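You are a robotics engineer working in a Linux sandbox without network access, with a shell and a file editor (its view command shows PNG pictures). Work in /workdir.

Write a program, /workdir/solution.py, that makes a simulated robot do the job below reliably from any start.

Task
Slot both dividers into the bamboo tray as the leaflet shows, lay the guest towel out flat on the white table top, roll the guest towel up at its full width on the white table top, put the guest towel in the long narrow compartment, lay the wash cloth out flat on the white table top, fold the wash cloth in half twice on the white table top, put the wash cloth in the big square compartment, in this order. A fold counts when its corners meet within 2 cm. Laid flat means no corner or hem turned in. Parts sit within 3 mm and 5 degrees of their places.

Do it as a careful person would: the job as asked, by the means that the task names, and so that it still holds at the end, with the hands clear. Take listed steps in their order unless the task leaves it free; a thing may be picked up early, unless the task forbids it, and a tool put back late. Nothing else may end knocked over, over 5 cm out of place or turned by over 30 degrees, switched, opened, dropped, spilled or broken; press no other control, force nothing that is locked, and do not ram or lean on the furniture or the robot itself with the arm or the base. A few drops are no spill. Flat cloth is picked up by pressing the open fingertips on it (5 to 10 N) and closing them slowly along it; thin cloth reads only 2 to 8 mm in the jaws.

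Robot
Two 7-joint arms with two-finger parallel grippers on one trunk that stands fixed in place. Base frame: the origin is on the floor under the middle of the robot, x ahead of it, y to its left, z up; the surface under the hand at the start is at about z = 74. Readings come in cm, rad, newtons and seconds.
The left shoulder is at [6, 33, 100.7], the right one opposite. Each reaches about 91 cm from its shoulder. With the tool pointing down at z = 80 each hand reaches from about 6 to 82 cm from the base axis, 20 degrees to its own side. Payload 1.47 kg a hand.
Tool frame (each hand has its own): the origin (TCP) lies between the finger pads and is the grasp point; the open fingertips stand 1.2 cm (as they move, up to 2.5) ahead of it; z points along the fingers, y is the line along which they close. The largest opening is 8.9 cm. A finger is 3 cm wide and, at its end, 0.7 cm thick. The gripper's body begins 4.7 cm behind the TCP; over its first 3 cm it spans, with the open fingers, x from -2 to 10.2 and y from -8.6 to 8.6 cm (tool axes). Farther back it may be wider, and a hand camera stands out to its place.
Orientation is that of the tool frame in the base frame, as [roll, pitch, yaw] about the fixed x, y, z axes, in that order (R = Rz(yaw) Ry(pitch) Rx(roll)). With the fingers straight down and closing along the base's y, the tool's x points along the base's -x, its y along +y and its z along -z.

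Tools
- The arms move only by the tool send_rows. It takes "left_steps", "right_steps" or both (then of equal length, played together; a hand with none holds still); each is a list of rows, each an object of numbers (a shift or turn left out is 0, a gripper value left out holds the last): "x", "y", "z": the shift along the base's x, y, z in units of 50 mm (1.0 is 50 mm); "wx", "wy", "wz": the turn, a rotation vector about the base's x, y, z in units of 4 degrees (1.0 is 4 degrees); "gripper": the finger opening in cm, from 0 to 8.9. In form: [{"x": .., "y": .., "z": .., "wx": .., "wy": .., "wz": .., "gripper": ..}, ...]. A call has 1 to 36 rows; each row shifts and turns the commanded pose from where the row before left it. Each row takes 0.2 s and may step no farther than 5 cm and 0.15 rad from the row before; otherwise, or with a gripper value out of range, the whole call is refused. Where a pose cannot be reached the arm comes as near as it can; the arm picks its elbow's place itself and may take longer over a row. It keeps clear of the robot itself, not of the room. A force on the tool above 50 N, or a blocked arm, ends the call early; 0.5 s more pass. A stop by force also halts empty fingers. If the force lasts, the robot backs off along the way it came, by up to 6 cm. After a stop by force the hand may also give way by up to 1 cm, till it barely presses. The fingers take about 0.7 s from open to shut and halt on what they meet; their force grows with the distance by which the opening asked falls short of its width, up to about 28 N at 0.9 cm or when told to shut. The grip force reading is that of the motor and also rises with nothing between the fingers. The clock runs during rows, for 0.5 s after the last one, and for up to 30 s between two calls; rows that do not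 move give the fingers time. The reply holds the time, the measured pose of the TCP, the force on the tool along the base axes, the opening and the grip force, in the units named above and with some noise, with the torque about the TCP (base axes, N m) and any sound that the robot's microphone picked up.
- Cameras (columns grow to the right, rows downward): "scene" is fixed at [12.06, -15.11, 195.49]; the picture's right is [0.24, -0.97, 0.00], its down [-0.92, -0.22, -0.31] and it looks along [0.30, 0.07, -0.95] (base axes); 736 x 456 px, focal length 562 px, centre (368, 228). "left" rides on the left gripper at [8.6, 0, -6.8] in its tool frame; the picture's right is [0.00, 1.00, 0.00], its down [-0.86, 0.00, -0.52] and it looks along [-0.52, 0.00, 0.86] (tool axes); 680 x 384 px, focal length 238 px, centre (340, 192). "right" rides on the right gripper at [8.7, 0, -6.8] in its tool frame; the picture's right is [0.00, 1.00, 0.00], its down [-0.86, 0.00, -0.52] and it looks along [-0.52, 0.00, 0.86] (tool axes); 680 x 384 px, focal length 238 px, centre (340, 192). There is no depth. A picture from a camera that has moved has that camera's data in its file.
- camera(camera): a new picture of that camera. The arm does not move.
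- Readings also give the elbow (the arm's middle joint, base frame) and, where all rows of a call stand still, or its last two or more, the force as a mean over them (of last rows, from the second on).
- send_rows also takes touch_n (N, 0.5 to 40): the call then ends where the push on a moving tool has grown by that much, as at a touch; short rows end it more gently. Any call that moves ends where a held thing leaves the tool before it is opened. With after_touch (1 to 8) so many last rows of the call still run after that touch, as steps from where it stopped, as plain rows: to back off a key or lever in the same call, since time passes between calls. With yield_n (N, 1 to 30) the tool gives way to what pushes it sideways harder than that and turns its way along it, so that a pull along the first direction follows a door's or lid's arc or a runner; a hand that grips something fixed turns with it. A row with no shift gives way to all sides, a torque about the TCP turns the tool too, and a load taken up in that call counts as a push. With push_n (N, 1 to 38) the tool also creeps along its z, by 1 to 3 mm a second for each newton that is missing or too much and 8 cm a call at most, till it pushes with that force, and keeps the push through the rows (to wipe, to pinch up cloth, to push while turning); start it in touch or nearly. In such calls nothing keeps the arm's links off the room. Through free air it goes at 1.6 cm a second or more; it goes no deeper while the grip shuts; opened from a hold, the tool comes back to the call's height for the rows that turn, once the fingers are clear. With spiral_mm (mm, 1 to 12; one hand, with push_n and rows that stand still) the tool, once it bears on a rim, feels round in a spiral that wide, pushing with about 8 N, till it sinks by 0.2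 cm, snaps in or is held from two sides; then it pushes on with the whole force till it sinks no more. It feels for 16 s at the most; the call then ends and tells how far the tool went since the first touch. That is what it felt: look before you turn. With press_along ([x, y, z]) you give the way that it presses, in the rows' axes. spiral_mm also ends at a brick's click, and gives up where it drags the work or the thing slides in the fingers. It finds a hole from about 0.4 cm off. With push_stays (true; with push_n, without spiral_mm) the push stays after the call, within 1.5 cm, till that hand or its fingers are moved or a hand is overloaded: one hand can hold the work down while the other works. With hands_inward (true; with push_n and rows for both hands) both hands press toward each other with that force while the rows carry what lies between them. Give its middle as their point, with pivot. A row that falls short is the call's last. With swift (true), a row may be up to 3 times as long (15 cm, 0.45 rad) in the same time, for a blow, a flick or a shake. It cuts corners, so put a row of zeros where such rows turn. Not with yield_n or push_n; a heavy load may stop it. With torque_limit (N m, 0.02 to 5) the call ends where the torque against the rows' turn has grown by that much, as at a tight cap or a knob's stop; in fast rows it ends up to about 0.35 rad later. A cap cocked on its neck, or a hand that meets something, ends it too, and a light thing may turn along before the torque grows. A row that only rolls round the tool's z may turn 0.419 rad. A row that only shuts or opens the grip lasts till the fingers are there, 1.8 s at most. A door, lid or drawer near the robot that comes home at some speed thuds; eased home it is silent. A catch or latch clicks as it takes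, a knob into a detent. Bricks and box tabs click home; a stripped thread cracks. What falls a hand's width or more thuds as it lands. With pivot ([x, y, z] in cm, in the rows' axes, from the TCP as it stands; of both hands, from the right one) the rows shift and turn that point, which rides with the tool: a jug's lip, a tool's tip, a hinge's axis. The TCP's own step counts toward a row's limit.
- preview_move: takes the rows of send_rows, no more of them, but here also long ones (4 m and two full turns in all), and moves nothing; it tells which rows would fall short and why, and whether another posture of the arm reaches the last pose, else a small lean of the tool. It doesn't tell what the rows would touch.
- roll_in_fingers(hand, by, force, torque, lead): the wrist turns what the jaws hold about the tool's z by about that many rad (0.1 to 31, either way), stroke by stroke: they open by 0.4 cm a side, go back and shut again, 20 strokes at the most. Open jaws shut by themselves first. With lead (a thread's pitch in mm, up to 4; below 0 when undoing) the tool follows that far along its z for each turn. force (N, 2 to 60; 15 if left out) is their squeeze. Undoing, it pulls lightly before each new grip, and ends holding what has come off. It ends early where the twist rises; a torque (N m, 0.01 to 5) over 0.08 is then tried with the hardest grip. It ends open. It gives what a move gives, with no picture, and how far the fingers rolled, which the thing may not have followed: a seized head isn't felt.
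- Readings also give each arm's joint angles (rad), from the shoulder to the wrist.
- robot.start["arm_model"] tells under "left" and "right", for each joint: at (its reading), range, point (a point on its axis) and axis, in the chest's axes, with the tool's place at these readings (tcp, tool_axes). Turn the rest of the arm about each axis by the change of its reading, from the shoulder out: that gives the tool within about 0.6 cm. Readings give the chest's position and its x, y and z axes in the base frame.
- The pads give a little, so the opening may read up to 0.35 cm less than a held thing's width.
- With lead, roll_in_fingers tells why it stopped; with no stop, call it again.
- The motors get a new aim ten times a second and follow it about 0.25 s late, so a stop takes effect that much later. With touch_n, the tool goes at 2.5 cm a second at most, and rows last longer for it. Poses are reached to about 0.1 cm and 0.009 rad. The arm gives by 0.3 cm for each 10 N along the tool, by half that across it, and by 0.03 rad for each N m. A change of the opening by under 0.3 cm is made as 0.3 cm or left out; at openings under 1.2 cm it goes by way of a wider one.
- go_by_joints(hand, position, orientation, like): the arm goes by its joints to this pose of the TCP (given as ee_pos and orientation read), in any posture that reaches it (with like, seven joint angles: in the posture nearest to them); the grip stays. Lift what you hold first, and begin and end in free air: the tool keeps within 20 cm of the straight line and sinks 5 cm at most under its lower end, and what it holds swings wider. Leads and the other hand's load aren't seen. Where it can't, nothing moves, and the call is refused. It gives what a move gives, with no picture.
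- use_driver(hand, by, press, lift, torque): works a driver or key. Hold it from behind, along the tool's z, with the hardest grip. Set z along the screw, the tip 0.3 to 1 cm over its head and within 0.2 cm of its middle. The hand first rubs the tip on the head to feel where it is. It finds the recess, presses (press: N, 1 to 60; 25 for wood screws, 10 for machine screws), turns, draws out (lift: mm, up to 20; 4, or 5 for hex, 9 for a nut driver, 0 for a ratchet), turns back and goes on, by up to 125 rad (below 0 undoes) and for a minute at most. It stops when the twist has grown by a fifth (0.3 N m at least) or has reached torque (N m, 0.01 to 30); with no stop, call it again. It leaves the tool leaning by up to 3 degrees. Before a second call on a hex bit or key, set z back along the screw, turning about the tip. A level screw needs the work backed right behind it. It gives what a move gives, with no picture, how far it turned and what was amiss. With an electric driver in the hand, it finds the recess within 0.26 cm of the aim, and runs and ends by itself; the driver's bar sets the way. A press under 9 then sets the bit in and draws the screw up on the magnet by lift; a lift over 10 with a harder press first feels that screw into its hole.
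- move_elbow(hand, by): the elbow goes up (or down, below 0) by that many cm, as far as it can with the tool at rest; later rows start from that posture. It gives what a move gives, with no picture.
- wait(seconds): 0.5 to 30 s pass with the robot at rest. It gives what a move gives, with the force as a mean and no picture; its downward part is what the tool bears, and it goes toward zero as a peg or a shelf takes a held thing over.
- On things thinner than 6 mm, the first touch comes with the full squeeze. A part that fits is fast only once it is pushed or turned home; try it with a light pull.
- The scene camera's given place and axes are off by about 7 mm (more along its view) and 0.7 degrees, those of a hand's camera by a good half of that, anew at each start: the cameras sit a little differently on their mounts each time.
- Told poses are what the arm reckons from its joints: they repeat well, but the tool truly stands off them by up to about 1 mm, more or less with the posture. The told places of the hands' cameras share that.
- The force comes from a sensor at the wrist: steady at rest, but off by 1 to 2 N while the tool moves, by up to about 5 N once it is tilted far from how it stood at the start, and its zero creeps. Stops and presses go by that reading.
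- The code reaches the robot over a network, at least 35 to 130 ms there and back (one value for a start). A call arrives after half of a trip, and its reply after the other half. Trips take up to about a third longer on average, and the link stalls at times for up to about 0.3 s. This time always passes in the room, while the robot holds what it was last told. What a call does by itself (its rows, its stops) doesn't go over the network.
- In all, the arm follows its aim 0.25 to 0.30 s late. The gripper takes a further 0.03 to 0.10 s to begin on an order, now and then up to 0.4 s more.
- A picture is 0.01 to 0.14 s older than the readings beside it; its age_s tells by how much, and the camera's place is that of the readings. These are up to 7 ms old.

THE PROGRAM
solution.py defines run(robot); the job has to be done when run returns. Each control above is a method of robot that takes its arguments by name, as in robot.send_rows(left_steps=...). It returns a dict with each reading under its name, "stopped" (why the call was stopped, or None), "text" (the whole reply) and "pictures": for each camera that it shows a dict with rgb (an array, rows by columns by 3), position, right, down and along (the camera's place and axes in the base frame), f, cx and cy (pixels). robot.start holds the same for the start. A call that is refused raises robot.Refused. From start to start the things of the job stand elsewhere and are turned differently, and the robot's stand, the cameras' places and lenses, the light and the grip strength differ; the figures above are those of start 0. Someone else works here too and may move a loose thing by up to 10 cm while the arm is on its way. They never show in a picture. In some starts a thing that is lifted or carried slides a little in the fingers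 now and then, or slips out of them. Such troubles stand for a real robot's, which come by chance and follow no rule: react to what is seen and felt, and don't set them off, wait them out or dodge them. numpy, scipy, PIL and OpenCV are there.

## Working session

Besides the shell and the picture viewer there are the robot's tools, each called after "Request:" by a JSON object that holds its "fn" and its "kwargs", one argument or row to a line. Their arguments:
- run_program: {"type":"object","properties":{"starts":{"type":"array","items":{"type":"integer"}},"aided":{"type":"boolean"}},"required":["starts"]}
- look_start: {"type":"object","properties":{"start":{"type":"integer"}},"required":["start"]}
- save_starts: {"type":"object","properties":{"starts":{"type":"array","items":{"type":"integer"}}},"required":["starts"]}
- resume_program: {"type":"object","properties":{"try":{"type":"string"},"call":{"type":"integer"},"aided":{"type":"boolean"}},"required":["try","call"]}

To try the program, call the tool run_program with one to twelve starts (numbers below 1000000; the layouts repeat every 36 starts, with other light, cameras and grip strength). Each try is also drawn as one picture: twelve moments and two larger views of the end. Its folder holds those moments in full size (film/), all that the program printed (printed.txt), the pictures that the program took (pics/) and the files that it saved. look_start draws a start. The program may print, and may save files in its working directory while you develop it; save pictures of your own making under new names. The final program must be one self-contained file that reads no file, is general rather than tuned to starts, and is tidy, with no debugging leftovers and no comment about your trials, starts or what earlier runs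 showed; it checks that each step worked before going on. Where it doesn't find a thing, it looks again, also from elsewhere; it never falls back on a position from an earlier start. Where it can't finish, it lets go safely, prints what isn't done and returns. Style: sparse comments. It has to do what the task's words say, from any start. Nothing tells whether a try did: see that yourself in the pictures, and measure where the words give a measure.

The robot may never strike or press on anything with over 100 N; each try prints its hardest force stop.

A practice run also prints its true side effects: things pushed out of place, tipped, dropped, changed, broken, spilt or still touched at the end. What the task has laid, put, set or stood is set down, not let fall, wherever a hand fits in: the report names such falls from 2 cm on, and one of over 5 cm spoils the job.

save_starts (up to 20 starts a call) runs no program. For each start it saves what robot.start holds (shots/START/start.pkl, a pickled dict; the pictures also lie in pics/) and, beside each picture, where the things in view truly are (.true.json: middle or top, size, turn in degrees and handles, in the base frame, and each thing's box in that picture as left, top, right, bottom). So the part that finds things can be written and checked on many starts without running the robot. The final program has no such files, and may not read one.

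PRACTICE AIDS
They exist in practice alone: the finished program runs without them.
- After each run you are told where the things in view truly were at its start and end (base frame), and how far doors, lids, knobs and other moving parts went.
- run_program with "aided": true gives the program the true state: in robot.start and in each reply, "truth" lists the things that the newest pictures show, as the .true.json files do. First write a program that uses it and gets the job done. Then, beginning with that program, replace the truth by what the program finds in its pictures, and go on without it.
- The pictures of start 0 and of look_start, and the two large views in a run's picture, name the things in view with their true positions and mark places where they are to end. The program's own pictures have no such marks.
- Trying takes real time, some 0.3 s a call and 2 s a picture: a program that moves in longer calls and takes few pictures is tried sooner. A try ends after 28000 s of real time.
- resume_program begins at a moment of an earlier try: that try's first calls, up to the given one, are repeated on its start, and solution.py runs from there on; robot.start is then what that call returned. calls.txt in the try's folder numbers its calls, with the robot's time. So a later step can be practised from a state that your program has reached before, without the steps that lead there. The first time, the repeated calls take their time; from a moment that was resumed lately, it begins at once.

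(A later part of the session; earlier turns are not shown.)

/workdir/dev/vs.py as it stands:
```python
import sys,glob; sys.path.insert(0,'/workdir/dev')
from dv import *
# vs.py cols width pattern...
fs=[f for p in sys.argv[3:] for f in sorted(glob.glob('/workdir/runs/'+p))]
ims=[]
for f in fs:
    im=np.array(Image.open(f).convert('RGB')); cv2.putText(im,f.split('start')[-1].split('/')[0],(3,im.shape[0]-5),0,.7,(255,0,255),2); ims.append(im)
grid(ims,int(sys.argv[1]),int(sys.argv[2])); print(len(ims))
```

View /workdir/runs/053_start26/film.png

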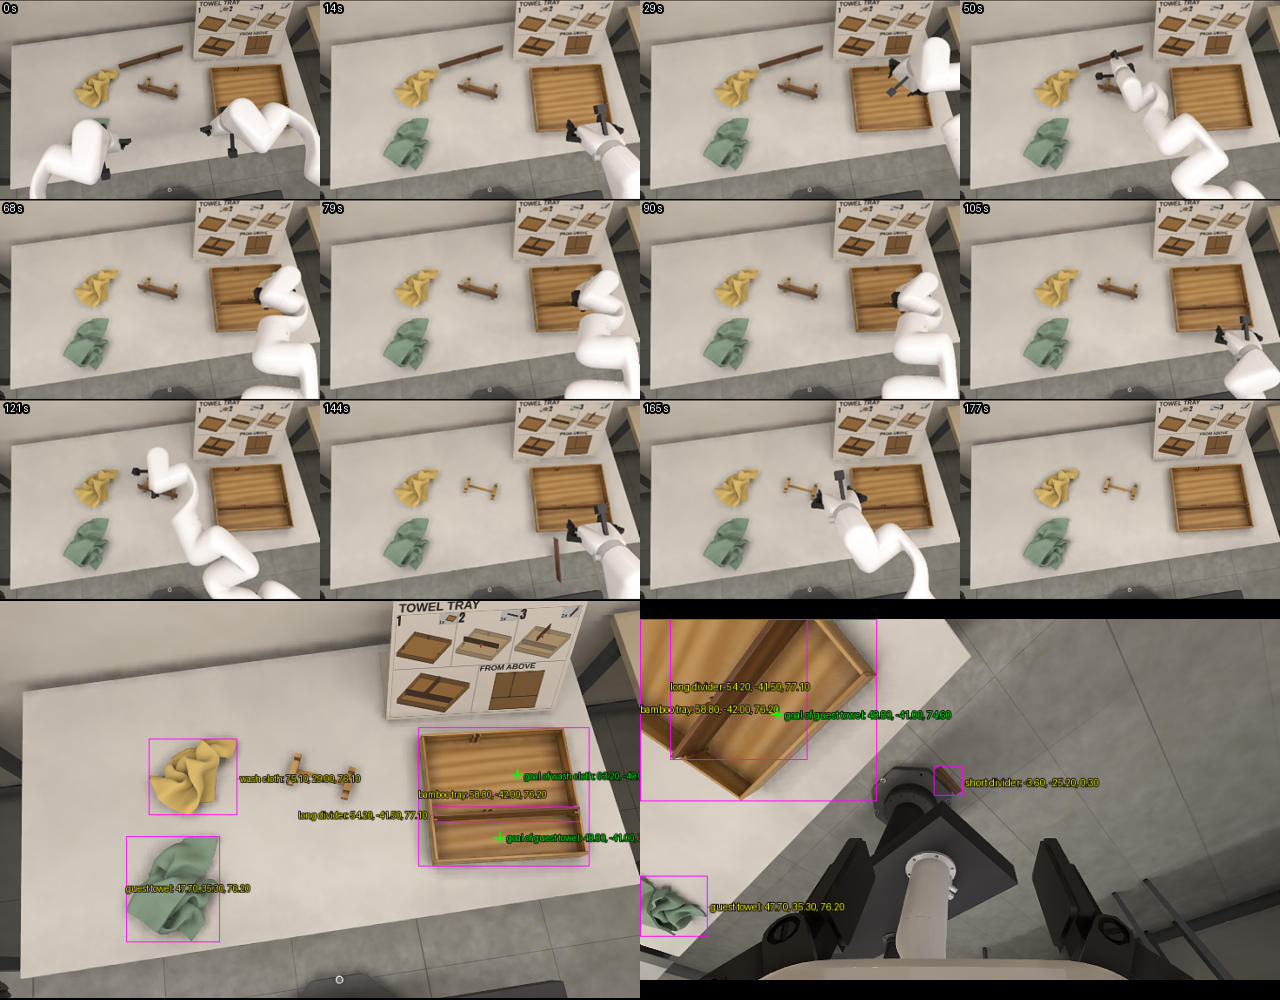

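```bash
cd /workdir; ls runs/053_start26/pics/*.png | tr '\n' ' '; grep camera runs/053_start26/calls.txt | tr '\n' ';'; echo; ls runs/053_start5/pics/*.png | xargs -n1 basename | tr '\n' ' '; grep camera runs/053_start5/calls.txt | tr '\n' ';'
```

```text
runs/053_start26/pics/000_left.png runs/053_start26/pics/000_right.png runs/053_start26/pics/000_scene.png runs/053_start26/pics/005_left.png runs/053_start26/pics/008_right.png runs/053_start26/pics/014_right.png runs/053_start26/pics/017_right.png runs/053_start26/pics/021_right.png runs/053_start26/pics/025_right.png runs/053_start26/pics/028_right.png runs/053_start26/pics/032_right.png runs/053_start26/pics/035_right.png runs/053_start26/pics/039_right.png runs/053_start26/pics/052_right.png runs/053_start26/pics/085_right.png runs/053_start26/pics/088_right.png runs/053_start26/pics/092_right.png runs/053_start26/pics/095_right.png runs/053_start26/pics/099_right.png runs/053_start26/pics/112_right.png runs/053_start26/pics/118_right.png runs/053_start26/pics/121_right.png runs/053_start26/pics/127_right.png runs/053_start26/pics/130_right.png runs/053_start26/pics/134_right.png runs/053_start26/pics/137_right.png runs/053_start26/pics/140_right.png 4 8.7 s camera;7 10.7 s camera;11 19.7 s camera;14 24.1 s camera;17 29.4 s camera;20 35.1 s camera;23 37.8 s camera;26 42.6 s camera;29 46.0 s camera;32 51.0 s camera;43 70.1 s camera;70 105.8 s camera;73 108.5 s camera;76 113.1 s camera;79 116.2 s camera;82 122.1 s camera;93 137.5 s camera;98 145.1 s camera;101 148.7 s camera;106 158.2 s camera;109 161.4 s camera;112 165.5 s camera;115 169.7 s camera;118 173.3 s camera;
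000_left.png 000_right.png 000_scene.png 005_left.png 008_right.png 014_right.png 018_right.png 022_right.png 026_right.png 029_right.png 033_right.png 036_right.png 040_right.png 053_right.png 081_right.png 087_right.png 090_right.png 094_right.png 098_right.png 111_right.png 141_right.png 144_right.png 147_right.png 152_right.png 155_right.png 168_right.png 183_right.png 199_right.png 236_right.png 282_right.png 320_right.png 4 8.7 s camera;7 10.8 s camera;11 20.0 s camera;14 24.5 s camera;17 29.8 s camera;20 35.5 s camera;23 38.2 s camera;26 41.9 s camera;29 45.1 s camera;32 50.8 s camera;43 66.6 s camera;65 98.5 s camera;70 105.3 s camera;73 109.1 s camera;76 112.5 s camera;79 118.2 s camera;90 133.1 s camera;116 169.0 s camera;119 171.7 s camera;122 175.1 s camera;126 180.1 s camera;129 185.4 s camera;140 198.4 s camera;154 216.4 s camera;169 234.6 s camera;203 270.6 s camera;246 312.9 s camera;282 349.5 s camera;
```

```bash
cd /workdir; python3 dev/vs.py 3 640 '053_start26/pics/112_right.png' '053_start26/pics/118_right.png' '053_start5/pics/111_right.png' '053_start5/pics/141_right.png' '053_start5/pics/152_right.png' '053_start5/pics/168_right.png' '053_start5/film/11*' '053_start11/pics/05[0-9]_right.png' '053_start11/pics/07[0-9]_right.png'
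```

```text
9
```

View /workdir/dev/a.png

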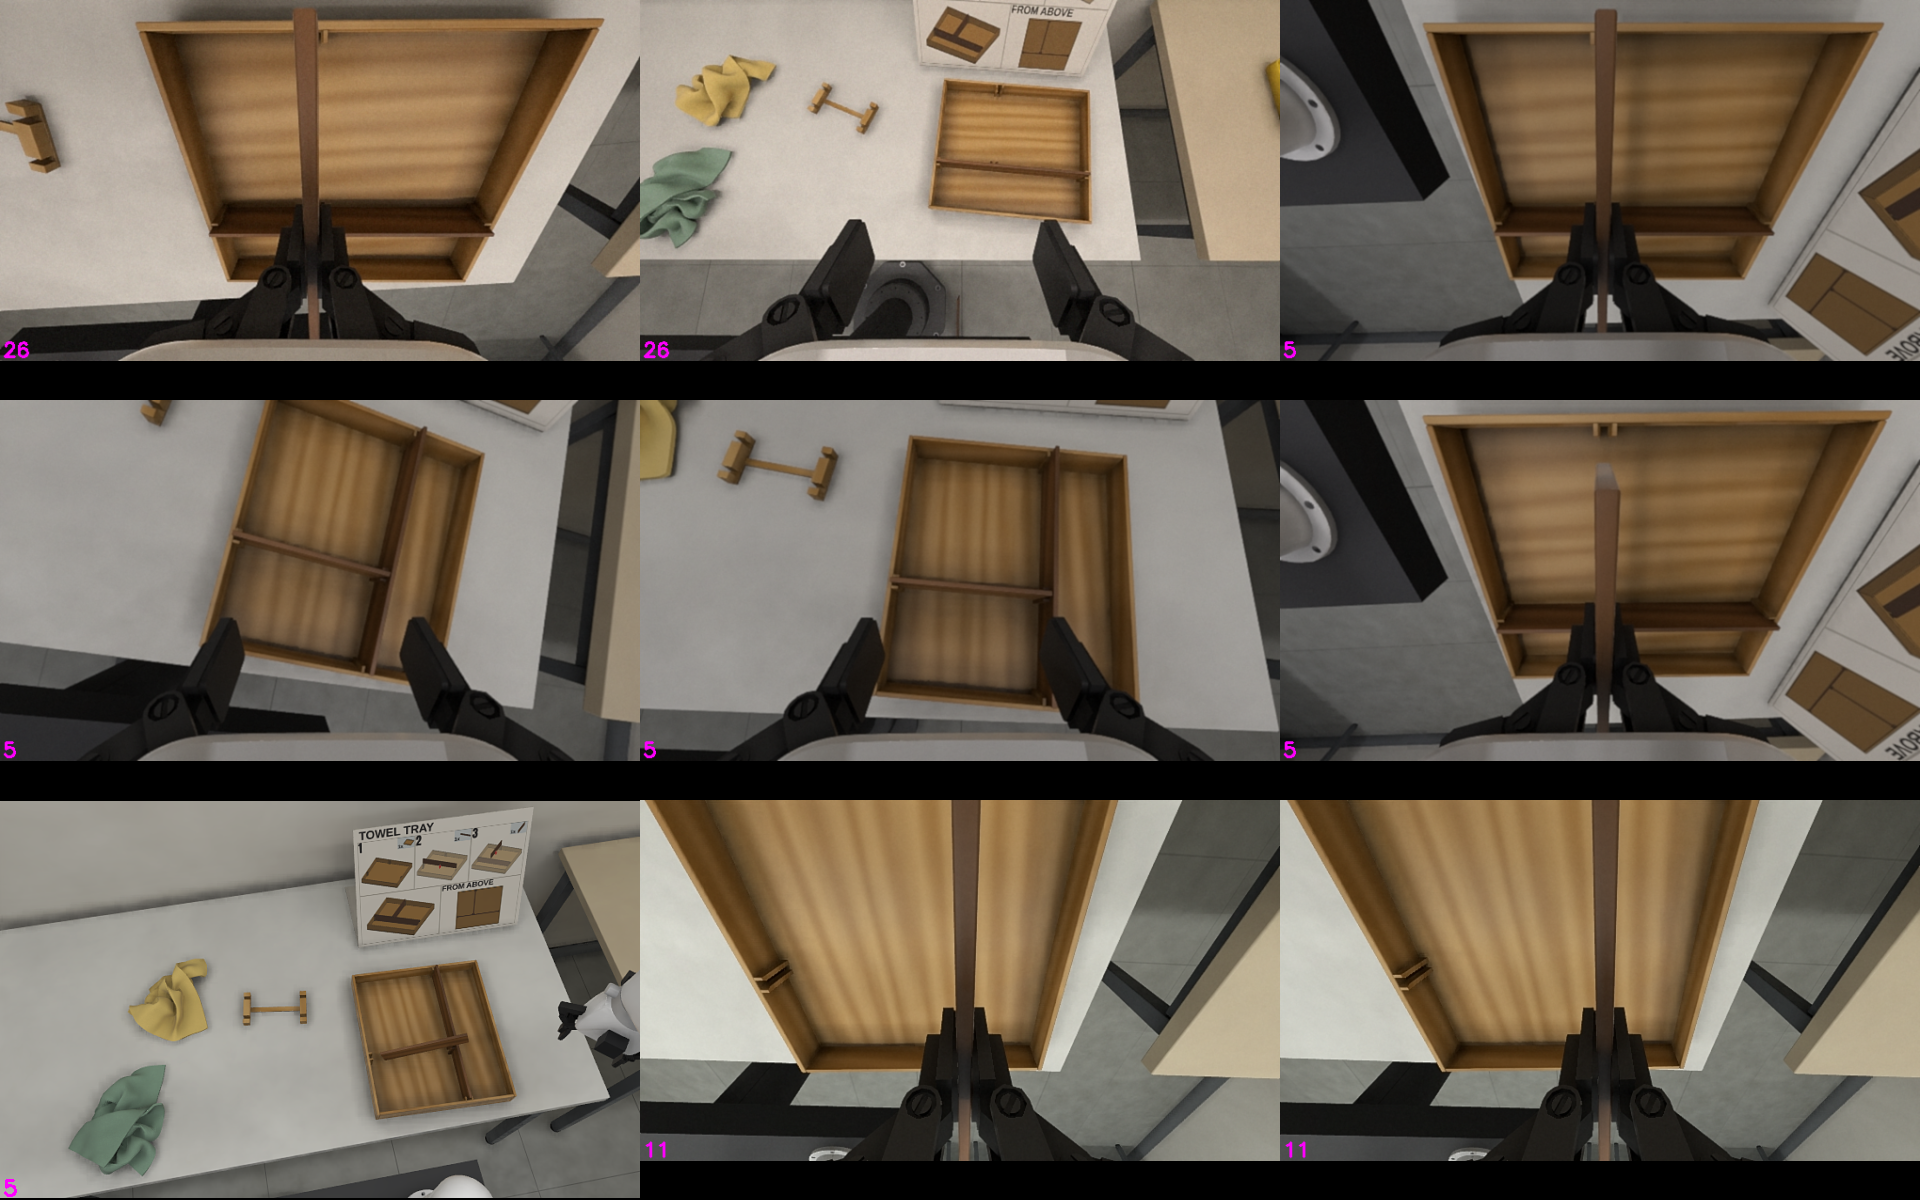

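```bash
cd /workdir; cat runs/053_start26/pics/112_right.json | head -c 600; echo; ls runs/053_start26/pics | head -20; cat dev/t_wood.py; sed -n 60,125p dev/dv.py
```

```text
{"position": [72.7, -39.32, 97.7], "right": [-0.098, -0.9951, -0.0035], "down": [-0.8531, 0.0822, 0.5153], "along": [-0.5126, 0.0535, -0.857], "f": 238.4, "cx": 340.0, "cy": 192.0, "age_s": 0.042}
000_left.json
000_left.png
000_right.json
000_right.png
000_scene.json
000_scene.png
005_left.json
005_left.png
008_right.json
008_right.png
014_right.json
014_right.png
017_right.json
017_right.png
021_right.json
021_right.png
025_right.json
025_right.png
028_right.json
028_right.png
import sys; sys.path.insert(0,'/workdir/dev')
from dv import *
from sight import *
PAL=np.array([[200,200,200],[0,0,0],[255,150,0],[140,0,0],[0,180,0],[255,255,0]],np.uint8)
def err(b,t):
    if b is None: return None
    d=b.p-vec(*t['centre']); e=math.degrees(wrap(b.yaw-D(t['yaw']))); a=D(t['yaw'])
    if t['name'][0]=='l': d[:2]-=perp(heading(a))*.4
    return str(np.r_[d[:2]@heading(a),d[:2]@perp(heading(a)),d[2],wrap(e,180)].round(2)).replace('  ',' ')+('R' if abs(e)>90 else '')
if __name__=='__main__':
  ims=[]
  for s in (1,4,9,11,13,17,22,26,28,33):
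    T=truth0(s); P=pics(f'022_start{s}','right')[1:]; L=pics(f'022_start{s}','left')[1]
    t0=time.time()
    w=white_of(P[0]); V=[View(p,w,np.zeros(6)) for p in P]
    print(s,'edges',vec(*table_edges(View(L,white_of(L),np.zeros(6))))-vec(*T['white table top']['top'][:2])+vec(34,-69),end=' ')
    tray=find_tray(V[0]); print('coarse',err(tray,T['bamboo tray']))
    tray,sh,m=fit(tray,V[:5],WOOD,SLIDING,(14,7,4,2,2),np.zeros(6))
    tray,conf=likelier(tray,V[:5],TRAY_RIBS)
    print('  fine',err(tray,T['bamboo tray']),round(sh,2),m*vec(1,1,1,57,57,57),'conf',round(conf,1),'singles',np.abs([fit(tray,[v],WOOD,SLIDING,(3,2))[0].p-tray.p for v in V[:5]]).max(0))
    V=[View(p,w,m) for p in P]
    for n,size in (('long divider',LONG),('short divider',SHORT)):
        bs=[find_divider(V[k],size,tray) for k in (0,5,6)]
        print('  ',n,*[err(b,T[n]) for b in bs],end=' ')
        b=next((b for b in bs if b),None)
        if b:
            b,sh,_=fit(b,V[5:7],(WALNUT,),vec(3,2,.3,.02,0,.1),(6,3,2)); 
            if size is LONG: b,conf=likelier(b,V[5:7],LONG_RIBS); print('conf',round(conf,1),end=' ')
            print('->',err(b,T[n]),round(sh,2))
    print('  t',round(time.time()-t0,1))
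    if s in (13,22,26,33): ims+=[PAL[V[k].kind] for k in (0,1,5,6)]
  grid(ims,4,440)
def both(rig): return rig.pose('left'),rig.pose('right')
def pairpose(mid,a,half,z,ya,yb,lean=(0,0),g=0):
    n=heading(a)
    return pose(at(mid+half*n,z),ya,lean,g),pose(at(mid-half*n,z),yb,lean,g)
def carry(rig,mid,a,half,z,ya,yb,lean=(0,0),speed=18,n=6,z1=None):
    L,R=both(rig); m0=(L[:2]+R[:2])/2; a0=angle(L[:2]-R[:2]); h0=norm(L[:2]-R[:2])/2
    ls,rs=[],[]
    for t in np.linspace(0,1,n+1)[1:]:
        l,r=pairpose(m0+(mid-m0)*t,a0+wrap(a-a0)*t,h0+(half-h0)*t,L[2]+(z-L[2])*min(1,t*1.5),L[3]+(ya-L[3])*t,R[3]+(yb-R[3])*t)
        l[4:6]=L[4:6]+(vec(*lean)-L[4:6])*t; r[4:6]=R[4:6]+(vec(*lean)-R[4:6])*t
        ls.append(l); rs.append(r)
    rig.move({'left':ls,'right':rs},speed=speed)
def stretch(rig,upto=52):
    L,R=both(rig); n=unit(L[:3]-R[:3]); d=(upto-norm(L[:3]-R[:3]))/2
    rig.move({'left':moved(L,*(n*d)),'right':moved(R,*(-n*d))},speed=5,touch_n=3)
    L,R=both(rig); print('stretch',norm(L[:3]-R[:3]),rig.force('left'),rig.force('right'),rig.width('left'),rig.width('right'),rig.now['t'])
    return norm(L[:3]-R[:3])
def release(rig,w=5,up=8):
    L,R=both(rig)
    rig.move({h:[moved(P,grip=w/2),moved(P,grip=w),moved(P,grip=w),moved(P,dz=up,grip=w)] for h,P in zip(HANDS,(L,R))})
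_send=_Rig.send
def _s(self,rows,**o):
    r=_send(self,rows,**o)
    if r and not ('touch_n' in o and 'as much as was asked' in r): print('STOP',self.now['t'],r[:230])
    return r
Rig.send=_s
D=math.radians
def two(rig,pts,ys=(30,14),speed=10,**o):
    # pts: (tip x, tip z, lean deg (fingers toward +x), grip); the point is the fingertip centre
    out={h:[] for h in HANDS}
    for x,z,l,g in pts:
        ext=tipext(g)
        for h,y,yaw in zip(HANDS,ys,(90,-90)):
            out[h].append(pose((x-ext*math.sin(D(l)),y,z+ext*math.cos(D(l))),D(yaw),(D(l),0),g))
    return rig.move(out,speed=speed,**o)
def tipext(g): return float(np.interp(g,[0,2,3,4.5,6,7.5,8.9],[2.5,2.52,2.48,2.35,2.1,1.72,1.2]))
def side(rig,x,tag='',back=True):
    L=rig.pose('left')
    rig.move({'left':[moved(L,dz=5,grip=8.9),pose((x,47,86),D(90),(0,-.3))]})
    pic=snap(rig,'left',tag)
    im=np.array(Image.open(f's{_n[0]:02d}.png'))[::-1,::-1][134:384,140:540].copy(); cv2.putText(im,f'{_n[0]} {tag}',(5,20),0,.6,(0,0,255),2); Image.fromarray(im).save(f's{_n[0]:02d}.png')
    if back: rig.move({'left':[moved(L,dz=5)]})
def prof(rig,tag='',cam='left',yend=35.3,xr=(29,59),quiet=False):
    # rectified view on the vertical plane through the roll's end
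    pic=rig.picture(cam); _n[0]+=1; s=24
    xs=xr[0]+(np.arange(int((xr[1]-xr[0])*s))+.5)/s; zs=82-(np.arange(9*s)+.5)/s
    X,Z=np.meshgrid(xs,zs); uv=project(pic,np.stack([X,np.full_like(X,yend),Z],-1)).astype(np.float32)
    im=cv2.remap(pic['rgb'],uv[...,0],uv[...,1],cv2.INTER_CUBIC)
    im=(255*(im/255.)**0.75).astype(np.uint8)
    for x in range(int(xr[0])+1,int(xr[1])):
        u=int((x-xr[0])*s); cv2.line(im,(u,9*s-(12 if x%5==0 else 5)),(u,9*s),(255,0,0),1)
        if x%5==0: cv2.putText(im,str(x),(u+2,9*s-4),0,.45,(255,0,0),1)
    cv2.putText(im,f'{_n[0]} {tag}',(5,20),0,.6,(0,0,255),2); Image.fromarray(im).save(f's{_n[0]:02d}.png')
    pickle.dump(dict(pic=pic,now={k:v for k,v in rig.now.items() if k!='pictures'},tag=tag,cam=cam),open(f's{_n[0]:02d}.pkl','wb'))
    t=truth(rig).get('guest towel')
    if t and not quiet: print(_n[0],tag,t['top_z'],[(c[0],c[2]) for c in t['own_corners']],{k:v for k,v in t.items() if k not in('name','corners','centre','top_z','own_corners')},rig.width('left'))
def side(rig,x,tag='',**k):
    L=rig.pose('left')
    rig.move({'left':[moved(L,dz=3,grip=8.9),pose((x,38,84),D(90),(0,-.45)),pose((x,39,80.5),D(90),(0,-.45))]},speed=24)
    prof(rig,tag,**k)
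    rig.move({'left':[pose((x,38,84),D(90),(0,-.45)),moved(L,dz=3)]},speed=24)
def palm(rig,pts,ys=(29.5,14.5),g=4,speed=6,lean=0,**o):
    out={h:[pose((x-tip_reach(g)*math.sin(D(lean)),y,z+tip_reach(g)*math.cos(D(lean))+1.5*abs(math.sin(D(lean)))),0,(D(lean),0),g) for x,z in pts] for h,y in zip(HANDS,ys)}
    return rig.move(out,speed=speed,**o)
def green(rgb):
    f=cv2.GaussianBlur(rgb,(0,0),1).astype(float)+4
```

```bash
cd /workdir; wc -l src/*.py dev/*.py; cat src/core.py
```

```text
   210 src/bench.py
   488 src/cloth.py
   253 src/core.py
    21 src/main.py
   329 src/sight.py
   118 src/towel.py
    68 src/wash.py
   319 src/wood.py
     8 dev/build.py
   289 dev/cloth_v1.py
    97 dev/clothlog.py
    10 dev/drv_flat.py
     7 dev/drv_full.py
    35 dev/drv_wood.py
   162 dev/dv.py
    41 dev/hooks.py
    19 dev/mont.py
    13 dev/rows.py
    16 dev/sheet.py
    20 dev/t_div.py
    17 dev/t_flat.py
    11 dev/t_pinch.py
    32 dev/t_wood.py
    12 dev/tab.py
     8 dev/vs.py
    36 dev/x_fold.py
  2639 total
import collections
import itertools
import math
import re

import cv2
import numpy as np
from scipy import ndimage
from scipy.spatial import distance
from scipy.spatial.transform import Rotation

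HANDS = ("left", "right")
UP = np.array([0.0, 0.0, 1.0])
OPEN = 8.9


class Failed(Exception):
    pass


class Slipped(Exception):
    pass


class Blocked(Exception):
    pass


# ---------------------------------------------------------------- geometry

def vec(*v):
    return np.array(v, float)


def unit(v):
    v = np.asarray(v, float)
    return v / max(np.linalg.norm(v), 1e-9)


def norm(v):
    return float(np.linalg.norm(v))


def heading(a):
    return vec(math.cos(a), math.sin(a))


def angle(v):
    return math.atan2(v[1], v[0])


def perp(v):
    return vec(-v[1], v[0])


def wrap(a, period=2 * math.pi):
    return (a + period / 2) % period - period / 2


def at(xy, z):
    return vec(xy[0], xy[1], z)


def turn(rotvec):
    return Rotation.from_rotvec(rotvec).as_matrix()


def rotvec(R):
    return Rotation.from_matrix(R).as_rotvec()


def down(yaw, lean=None):
    """Fingers down, camera toward `yaw`; `lean` tips the fingers that way by its length in rad."""
    c, s = math.cos(yaw), math.sin(yaw)
    R = np.array([[c, s, 0], [s, -c, 0], [0, 0, -1.0]])
    return R if lean is None else turn(vec(lean[1], -lean[0], 0)) @ R


def split(R):
    """The (yaw, lean) that `down` turns into R."""
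    z = R[:, 2]
    lean = unit(z[:2]) * math.acos(np.clip(-z[2], -1, 1))
    return angle((turn(vec(-lean[1], lean[0], 0)) @ R)[:, 0]), lean


def project(pic, pts):
    d = np.asarray(pts, float) - pic["position"]
    depth = np.maximum(d @ pic["along"], 1e-3)
    return np.stack([pic["cx"] + pic["f"] * (d @ pic["right"]) / depth,
                     pic["cy"] + pic["f"] * (d @ pic["down"]) / depth], -1) - 0.5


def rays(pic, px):
    px = np.asarray(px, float) + 0.5
    return (pic["along"] + (px[..., :1] - pic["cx"]) / pic["f"] * pic["right"]
            + (px[..., 1:] - pic["cy"]) / pic["f"] * pic["down"])


def on_plane(pic, px, z):
    d = rays(pic, px)
    return pic["position"] + d * ((z - pic["position"][2]) / np.minimum(d[..., 2:], -1e-3))


# ---------------------------------------------------------------- arms

def axis_turn(a, q):
    K = np.array([[0, -a[2], a[1]], [a[2], 0, -a[0]], [-a[1], a[0], 0]])
    return np.eye(3) + math.sin(q) * K + (1 - math.cos(q)) * K @ K


class Kinematics:
    def __init__(self, model, chest):
        self.q0 = np.array(model["at"])
        self.low, self.high = np.array(model["range"]).T
        self.points = np.array(model["point"]) + chest
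        self.axes = np.array([unit(a) for a in model["axis"]])
        self.tcp = np.array(model["tcp"]) + chest
        self.tool = Rotation.from_matrix(np.array(model["tool_axes"]).T).as_matrix()
        self.shoulder = self.points[0]
        wrist = self.points[5]
        self.arm = norm(self.points[3] - self.shoulder) + norm(wrist - self.points[3])
        offset = self.tcp - wrist
        self.along = float(offset @ self.tool[:, 2])
        self.aside = math.sqrt(max(norm(offset) ** 2 - self.along ** 2, 0))

    def forward(self, q):
        R, t, points, axes = np.eye(3), np.zeros(3), [], []
        for p, a, dq in zip(self.points, self.axes, q - self.q0):
            points.append(R @ p + t)
            axes.append(R @ a)
            step = axis_turn(a, dq)
            t = t + R @ (p - step @ p)
            R = R @ step
        return R @ self.tcp + t, R @ self.tool, np.array(points), np.array(axes)

    def slack(self, p, R):
        """How much farther the arm could stretch at this pose."""
        v = p - R[:, 2] * self.along - self.shoulder
        axial = float(v @ R[:, 2])
        radial = math.sqrt(max(v @ v - axial ** 2, 0))
        return self.arm - math.hypot(axial, radial - self.aside)


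class Rig:
    """Both arms. A pose is [x, y, z, yaw, lean x, lean y, opening]."""

    def __init__(self, robot):
        self.robot = robot
        self.now = robot.start
        chest = np.array(self.now["chest position"])
        self.arms = {h: Kinematics(self.now["arm_model"][h], chest) for h in HANDS}
        self.grip = {h: min(self.now[h + "_grip_width"], OPEN) for h in HANDS}
        self.short_row = None

    def tool(self, hand):
        return (np.array(self.now[hand + "_ee_pos"], float),
                Rotation.from_euler("xyz", self.now[hand + "_orientation"]).as_matrix())

    def bearing(self, hand, p):
        """The yaw at which the last joint stands near its middle."""
        return angle(np.asarray(p)[:2] - self.arms[hand].shoulder[:2]) + (0.2 if hand == "right" else -0.2)

    def pose(self, hand):
        p, R = self.tool(hand)
        yaw, lean = split(R)
        q7 = self.now[hand + "_joint angles"][6]
        guess = self.bearing(hand, p) + (q7 if hand == "left" else -q7)
        return vec(*p, guess + wrap(yaw - guess), *lean, self.grip[hand])

    def width(self, hand):
        return self.now[hand + "_grip_width"]

    def force(self, hand):
        return np.array(self.now[hand + "_force"], float)

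    def take(self, reply):
        self.now = {**self.now, **reply}
        return reply

    def rows(self, paths, speed):
        last = {h: self.pose(h) for h in paths}
        rows, legs = {h: [] for h in paths}, []
        for k in range(len(next(iter(paths.values())))):
            count = 1
            for h in paths:
                d = paths[h][k] - last[h]
                count = max(count, norm(d[:3]) / min(speed * 0.2, 4.9),
                            (abs(d[3]) + norm(d[4:6])) / min(0.145, 0.03 + speed * 0.012))
            count = math.ceil(count - 1e-6)
            legs += [k] * count
            for h in paths:
                a, b = last[h], np.asarray(paths[h][k], float)
                for i in range(count):
                    u, v = a + (b - a) * i / count, a + (b - a) * (i + 1) / count
                    w = rotvec(down(v[3], v[4:6]) @ down(u[3], u[4:6]).T) / math.radians(4)
                    d = (v - u)[:3] / 5
                    rows[h].append(dict(zip(("x", "y", "z", "wx", "wy", "wz", "gripper"),
                                            map(float, (*d, *w, np.clip(v[6], 0, OPEN))))))
                last[h] = b
        return rows, legs

    def send(self, rows, **options):
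        for k in range(0, len(next(iter(rows.values()))), 36):
            reply = self.take(self.robot.send_rows(**{h + "_steps": r[k:k + 36] for h, r in rows.items()}, **options))
            for h, r in rows.items():
                for row in r[k:k + 36]:
                    self.grip[h] = row.get("gripper", self.grip[h])
            if "left the tool" in (reply["stopped"] or ""):
                raise Slipped(reply["stopped"])
            short = re.search(r"out of reach[^:]*: row (\d+)", reply["text"])
            if reply["stopped"] or short:
                self.short_row = k + int(short[1]) - 1 if short else None
                return reply["stopped"] or "out of reach"
        return None

    def move(self, paths, speed=22, **options):
        return self.send(self.rows({h: np.atleast_2d(p) for h, p in paths.items()}, speed)[0], **options)

    def go(self, paths, speed=24):
        """A move that should meet nothing. A waypoint out of reach is passed as nearly as may be."""
        paths = {h: np.atleast_2d(p) for h, p in paths.items()}
        while len(next(iter(paths.values()))):
            rows, legs = self.rows(paths, speed)
            stop = self.send(rows)
            if not stop:
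                return
            if "out of reach" not in stop:
                raise Blocked(stop)
            paths = {h: p[legs[self.short_row] + 1:] for h, p in paths.items()}

    def feel(self, hand):
        """Force and torque on the tool at rest."""
        self.send({hand: [{}, {}]})
        return self.force(hand), np.array(self.now[hand + "_wrist_torque"], float)

    def picture(self, camera):
        return self.take(self.robot.camera(camera=camera))["pictures"][camera]


def tip_reach(opening):
    """How far the fingertips stand ahead of the TCP."""
    return float(np.interp(opening, [0, 2, 3, 4.5, 6, 7.5, OPEN], [2.5, 2.55, 2.5, 2.36, 2.1, 1.73, 1.23]))


def pose(p, yaw, lean=(0, 0), grip=OPEN):
    return vec(*p, yaw, *lean, grip)


def moved(P, dx=0.0, dy=0.0, dz=0.0, grip=None):
    Q = P + vec(dx, dy, dz, 0, 0, 0, 0)
    if grip is not None:
        Q[6] = grip
    return Q
```

```bash
cd /workdir; cat src/sight.py
```

```text
from core import *

# ---------------------------------------------------------------- seeing

TABLE = 74.0
TRAY = vec(30.8, 34.2, 4.5)
WALL = 0.6
LONG = vec(32.8, 0.6, 5.0)
SHORT = vec(19.3, 0.6, 5.0)
CROSS = vec(-5.0, 3.8)  # where the dividers meet, in the tray's frame
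PLAIN, HIDDEN, BAMBOO, WALNUT, GREEN, YELLOW = range(6)


def remount(pic, mount):
    """The picture's camera, shifted by mount[:3] and turned by mount[3:] in its own axes."""
    axes = np.array([pic["right"], pic["down"], pic["along"]], float).T
    new = axes @ turn(mount[3:])
    return {**pic, "position": np.array(pic["position"]) + axes @ mount[:3],
            "right": new[:, 0], "down": new[:, 1], "along": new[:, 2]}


def sample(image, px, border=0, nearest=False):
    px = np.asarray(px, np.float32)
    flat = px.reshape(-1, 1, 2) if px.ndim != 3 else px
    out = cv2.remap(image, flat[..., 0], flat[..., 1], cv2.INTER_NEAREST if nearest else cv2.INTER_LINEAR,
                    borderMode=cv2.BORDER_CONSTANT, borderValue=border)
    return out.reshape(px.shape[:-1] + image.shape[2:])


def colours(rgb):
    """Per pixel: log red/green, log green/blue and log brightness."""
    f = np.log(cv2.GaussianBlur(rgb.astype(np.float32), (0, 0), 0.8) + 3)
    return np.stack([f[..., 0] - f[..., 1], f[..., 1] - f[..., 2], f[..., 1]], -1)


class Grid:
    """A patch of the table seen from above: rows along x, columns along y."""

    def __init__(self, low, high, step):
        self.low, self.step = np.asarray(low, float), step
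        self.xy = np.stack(np.meshgrid(np.arange(low[0], high[0], step), np.arange(low[1], high[1], step),
                                       indexing="ij"), -1)

    def points(self, z):
        return np.dstack([self.xy, np.full(self.xy.shape[:2], z)])

    @classmethod
    def around(cls, xy, radius, step):
        return cls(xy[:2] - radius, xy[:2] + radius, step)

    def cell(self, xy):
        return ((np.asarray(xy) - self.low) / self.step)[..., ::-1]

    def disc(self, diameter):
        n = int(diameter / self.step) | 1
        return cv2.getStructuringElement(cv2.MORPH_ELLIPSE, (n, n))

    def opened(self, mask, diameter):
        return cv2.morphologyEx(mask.astype(np.uint8), cv2.MORPH_OPEN, self.disc(diameter)) > 0

    def closed(self, mask, diameter):
        return cv2.morphologyEx(mask.astype(np.uint8), cv2.MORPH_CLOSE, self.disc(diameter)) > 0

    def area(self, mask):
        return float(mask.sum()) * self.step ** 2

    def pieces(self, mask, least):
        labels, count = ndimage.label(mask, np.ones((3, 3)))
        sizes = np.bincount(labels.ravel())[1:] * self.step ** 2
        return [labels == k + 1 for k in np.argsort(-sizes) if sizes[k] >= least]

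    def rectangle(self, mask):
        """Middle, length, breadth and heading of the smallest rectangle round the mask."""
        c, (a, b), degrees = cv2.minAreaRect(self.xy[mask].astype(np.float32))
        return vec(*c), max(a, b), min(a, b), math.radians(degrees + (0 if a >= b else 90))


WHOLE = Grid((15, -100), (115, 85), 0.3)


def white_of(pic):
    spots = project(pic, Grid((45, -60), (90, 45), 1.5).points(TABLE))
    seen = sample(colours(pic["rgb"]), spots).reshape(-1, 3)
    return np.median(seen[seen[:, 2] > 4], 0)[:2]


class View:
    """A picture whose pixels are sorted by material."""

    def __init__(self, pic, white, mount):
        self.raw, self.pic = pic, remount(pic, mount)
        c = colours(pic["rgb"])
        a, b, self.light = c[..., 0] - white[0], c[..., 1] - white[1], c[..., 2]
        self.tint = np.hypot(a, b)
        self.level = np.percentile(self.light[self.tint < 0.1], 80)
        rgb = cv2.GaussianBlur(pic["rgb"].astype(np.float32), (0, 0), 0.6)
        self.warmth = rgb[..., 0] - rgb[..., 2] * np.float32(math.exp(white.sum()))
        self.shade = -rgb[..., 1]
        kind = np.full(a.shape, PLAIN, np.uint8)
        kind[self.light < self.level - 1.0] = HIDDEN
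        lit = c[..., 2] + np.maximum(a, 0) > self.level - 1.75
        kind[lit & (self.tint > 0.21) & (a > 0) & (b > 0)] = BAMBOO
        kind[lit & (a > 0.14) & (b > 0.04) & (b < np.maximum(2 * a - 0.19, 1.05 * a))] = WALNUT
        kind[lit & (b > 0.22) & (a < 0.39 * b)] = YELLOW
        kind[lit & (a < -0.1) & (b > -0.02) & (b < -1.5 * a)] = GREEN
        self.kind = kind

    def kinds(self, pts):
        return sample(self.kind, project(self.pic, pts), HIDDEN, nearest=True)

    def hide(self, box, margin):
        self.kind[silhouette(self.pic, box, margin)] = HIDDEN

    def upright(self, grid, kinds, heights):
        """Where these materials fill all these heights, as far as this view can tell."""
        return np.all([np.isin(self.kinds(grid.points(z)), kinds) for z in heights], 0)

    def ripple(self, middle, along, half=1.1):
        """How much the brightness changes along a short line; None where it is out of sight."""
        line = middle + np.linspace(-half, half, 23)[:, None] * along
        if (self.kinds(line) == HIDDEN).mean() > 0.5:
            return None
        return float(np.abs(np.diff(sample(self.light, project(self.pic, line)))).sum())


class Box:
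    SIGNS = np.array([[x, y, z] for x in (-1, 1) for y in (-1, 1) for z in (-1, 1)], float)

    def __init__(self, size, p, R):
        self.size, self.p, self.R = size, np.asarray(p, float), R

    @classmethod
    def standing(cls, size, xy, yaw, foot=TABLE):
        return cls(size, at(xy, foot + size[2] / 2), turn(UP * yaw))

    @property
    def yaw(self):
        return angle(self.R[:, 0])

    def point(self, local):
        return self.p + np.asarray(local, float) @ self.R.T

    def corners(self):
        return self.point(self.SIGNS * self.size / 2)

    def nudged(self, d):
        """Shifted by d[:3] and turned by d[3:] in its own axes."""
        return Box(self.size, self.point(d[:3]), self.R @ turn(d[3:]))

    def reversed(self):
        return self.nudged(vec(0, 0, 0, 0, 0, math.pi))


def outline(view, box, span, kinds):
    """Points of the box's outline, where the picture has them, their normals, and how many were in sight."""
    local = Box.SIGNS * box.size / 2
    hull = cv2.convexHull(project(view.pic, box.corners()).astype(np.float32), returnPoints=False)[:, 0]
    inner = project(view.pic, box.p)
    points, normals = [], []
    for i, j in zip(hull, np.roll(hull, -1)):
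        u, v = project(view.pic, box.point(local[[i, j]]))
        count = int(np.clip(norm(v - u) / 4, 5, 40))
        n = perp(unit(v - u))
        points += [local[i] + (local[j] - local[i]) * t for t in np.linspace(0, 1, count + 4)[2:-2]]
        normals += [n * np.sign(n @ (u - inner))] * count
    points, normals = np.array(points), np.array(normals)
    px = project(view.pic, box.point(points))
    t = np.arange(-span - 3, span + 3.01, 0.5)
    lines = px[:, None] + t[None, :, None] * normals[:, None]
    kind = sample(view.kind, lines, HIDDEN, nearest=True)
    mine, behind = np.isin(kind, kinds), (kind == PLAIN) | (kind == BAMBOO) & (BAMBOO not in kinds)
    on_wood = (kind[:, -6:] == BAMBOO).all(1, keepdims=True) & (BAMBOO not in kinds)
    behind &= (kind == BAMBOO) == on_wood
    signal = np.where(on_wood, sample(view.shade, lines), sample(view.warmth, lines))
    fall = np.pad(signal[:, :-2] - signal[:, 2:], ((0, 0), (1, 1))).clip(0)
    edge = np.where(mine[:, 2:-10] & behind[:, 11:-1] & behind[:, 12:], fall[:, 6:-6], 0)
    best = (edge * np.exp(-0.5 * (t[6:-6] / span) ** 2)).argmax(1)
    row = np.arange(len(px))
    near = best[:, None] + 6 + np.arange(-4, 5)
    weight = fall[row[:, None], near] ** 2
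    offset = (weight * t[near]).sum(1) / np.maximum(weight.sum(1), 1e-6)
    good = edge[row, best] > 3
    in_sight = np.isin(kind[:, len(t) // 2 - 2], (PLAIN, BAMBOO, WALNUT)).sum()
    return points[good], (px + offset[:, None] * normals)[good], normals[good], in_sight


def fit(box, views, kinds, freedom, spans=(8, 4, 2), mount=None):
    """Fit a box to its outline. `freedom` is how far it may be off in each of its own six axes.

    With `mount`, the camera's mount is fitted too. Returns the box, the share of the outline that agrees
    and the mount."""
    first, freedom = box, np.asarray(freedom, float)
    spread = np.r_[freedom, np.repeat([0.5, 0.008], 3) * (mount is not None)]
    free, state = spread > 0, np.zeros(12)

    def misses(x, found):
        state[free] = x * spread[free]
        moved_box, out = first.nudged(state[:6]), []
        for view, (points, px, normals, _) in zip(views, found):
            pic = view.pic if mount is None else remount(view.raw, state[6:])
            out.append(((project(pic, moved_box.point(points)) - px) * normals).sum(1))
        return np.concatenate(out)

    if mount is not None:
        state[6:] = mount
    x = state[free] / spread[free]
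    for span in spans:
        found = [outline(view, box, span, kinds) for view in views]
        if sum(len(f[0]) for f in found) < 8:
            return box, 0.0, mount
        for _ in range(4):
            error = misses(x, found)
            J = np.stack([misses(x + 1e-3 * e, found) - error for e in np.eye(len(x))], 1) * 1e3
            weight = 1 / (1 + (error / (0.25 * span)) ** 2)
            x = x - np.linalg.solve(J.T * weight @ J + np.eye(len(x)), J.T * weight @ error + x)
        error = misses(x, found)
        box = first.nudged(state[:6])
        if mount is not None:
            for view in views:
                view.pic = remount(view.raw, state[6:])
    return box, (np.abs(error) < 1).sum() / max(sum(f[3] for f in found), 40), state[6:].copy()


WOOD = (BAMBOO, WALNUT)
SLIDING = vec(3, 3, 0, 0, 0, 0.2)


def table_edges(view):
    """The x of the table's near edge and the y of its left edge."""
    grid = Grid((15, -10), (85, 90), 0.25)
    light = sample(view.light, project(view.pic, grid.points(TABLE)), float(view.level))
    plain = view.kinds(grid.points(TABLE)) == PLAIN
    bright = np.where(plain, light > view.level - 0.33, np.nan)
    x, y = grid.xy[:, 0, 0], grid.xy[0, :, 1]

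    def share(patch, axis):
        return np.nansum(patch, axis) / np.maximum(np.isfinite(patch).sum(axis), 1)

    near = x[(share(bright[:, y < 42], 1) < 0.5) & (x < 50)]
    left = y[(share(bright[x > 50], 0) < 0.5) & (y > 35)]
    return (near.max() if len(near) else None), (left.min() if len(left) else None)


def find_tray(view):
    mask = WHOLE.opened(WHOLE.closed(view.upright(WHOLE, WOOD, (TABLE + 0.5, TABLE + 4.3)), 1.5), 9)
    fits = []
    for piece in WHOLE.pieces(mask, 400):
        middle, _, _, yaw = WHOLE.rectangle(piece)
        for a in (yaw, yaw + math.pi / 2):
            fits.append(fit(Box.standing(TRAY, middle, a), [view], WOOD, vec(3, 3, 0.3, 0.01, 0.01, 0.2), (16, 8, 4))[:2])
    box, share = max(fits, key=lambda f: f[1], default=(None, 0))
    return Box.standing(TRAY, box.p, box.yaw) if share > 0.45 else None


def right_way_tray(tray, views):
    """The tray or the tray turned end for end, whichever has its three slots where they belong."""
    x, y, _ = TRAY / 2 - WALL - 0.45
    slots = [(vec(CROSS[0], y, 2), 0), (vec(CROSS[0], -y, 2), 0), (vec(x, CROSS[1], 2), 1)]
    options = (tray, tray.reversed())
    seen = [[v.ripple(b.point(place), b.R[:, axis]) for b in options] for v in views for place, axis in slots]
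    scores = np.mean([pair for pair in seen if None not in pair] or [[0, 0]], 0)
    return options[scores.argmax()] if scores.max() > 2 * scores.min() else None


def silhouette(pic, box, margin=0):
    mask = np.zeros(pic["rgb"].shape[:2], np.uint8)
    corners = Box(box.size + 2 * margin, box.p, box.R).corners()
    hull = cv2.convexHull(np.clip(project(pic, corners) * 8, -3e4, 3e4).astype(np.int32))
    return cv2.fillConvexPoly(mask, hull, 1, shift=3) > 0


def strips(view, length, grid, allowed):
    """Places and headings of dark wooden strips of about this length, the likeliest first."""
    mask = (view.kinds(grid.points(TABLE + 3)) == WALNUT) & allowed(grid.xy)
    field = cv2.dilate(mask.astype(np.float32), np.ones((2, 2)))
    field += 0.08 * np.minimum(ndimage.distance_transform_edt(mask) * grid.step, 2.5).astype(np.float32)
    t = np.arange(-0.68 * length, 0.68 * length, grid.step)
    weights = np.clip((length / 2 - np.abs(t)) / (0.08 * length), -1, 1)
    half, angles, scores = len(t) // 2 + 1, np.radians(np.arange(0, 180, 2)), []
    for a in angles:
        kernel = np.zeros((2 * half + 1,) * 2, np.float32)
        np.add.at(kernel, tuple(np.round(half + t * heading(a)[:, None] / grid.step).astype(int)), weights)
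        scores.append(cv2.filter2D(field, -1, kernel / weights.clip(0).sum(), borderType=cv2.BORDER_CONSTANT))
    best, which, found = np.max(scores, 0), np.argmax(scores, 0), []
    while best.max() > 0.6 and len(found) < 3:
        cell = np.unravel_index(best.argmax(), best.shape)
        found.append((grid.xy[cell], angles[which[cell]]))
        best[np.linalg.norm(grid.xy - grid.xy[cell], axis=-1) < 8] = 0
    return found


def fit_divider(views, size, middle, yaw):
    """A divider in any attitude, from a strip in the first view and its looks in the others."""
    gains = [np.where(v.kind == WALNUT, 1, np.where(v.kind == HIDDEN, 0, -1)).astype(np.int8) for v in views]
    spot = project(views[0].pic, at(middle, TABLE + 3))
    guesses = []
    for roll in np.radians(np.arange(-75, 91, 15)):
        for pitch in (-0.24, -0.12, 0, 0.12, 0.24):
            R = turn(UP * yaw) @ turn(vec(0, pitch, 0)) @ turn(vec(roll, 0, 0))
            lowest = TABLE + np.abs(R[2]) @ size / 2
            for z in np.arange(lowest, TABLE + 8.5, 0.7):
                box = Box(size, on_plane(views[0].pic, spot, z), R)
                guesses.append((sum(int(g[silhouette(v.pic, box)].sum()) for v, g in zip(views, gains)), box))
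    guesses.sort(key=lambda g: -g[0])
    fits = [fit(box, views, (WALNUT,), vec(2, 1, 1, 0.2, 0.1, 0.1), (8, 5, 3, 2))[:2] for _, box in guesses[:6]]
    box, share = max(fits, key=lambda f: f[1])
    if share < 0.35:
        return None
    if box.R[2, 2] > 0.985 and abs(box.R[2, 0]) < 0.035:
        box = Box(size, box.p, turn(UP * box.yaw))
        box = fit(box, views[:1], (WALNUT,), vec(1, 0.3, 0.05, 0, 0, 0.02), (3, 2))[0]
    return box


def right_way_long(box, views, known=None):
    """The long divider with its ribs on its -y face and toward +x. `known` is where +x pointed last."""
    if known is not None and box.R[:, 0] @ known < 0:
        box = box.reversed()
    standing = abs(box.R[2, 2]) > 0.5
    if standing and known is not None:
        return box
    others = [box.reversed()] if standing else [box.nudged(vec(0, 0, 0, math.pi, 0, 0))]
    if not standing and known is None:
        others += [box.reversed(), others[0].reversed()]
    options = [box] + others
    facing = [max((b.p - v.pic["position"]) @ b.R[:, 1] for v in views) for b in options]
    scores = [np.mean([v.ripple(b.point(vec(CROSS[1], -0.85, 1.2)), b.R[:, 0]) or 0 for v in views])
              * (standing or f > 0) for b, f in zip(options, facing)]
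    return options[np.argmax(scores) if max(scores) > 0.6 else np.argmin(facing)]
```

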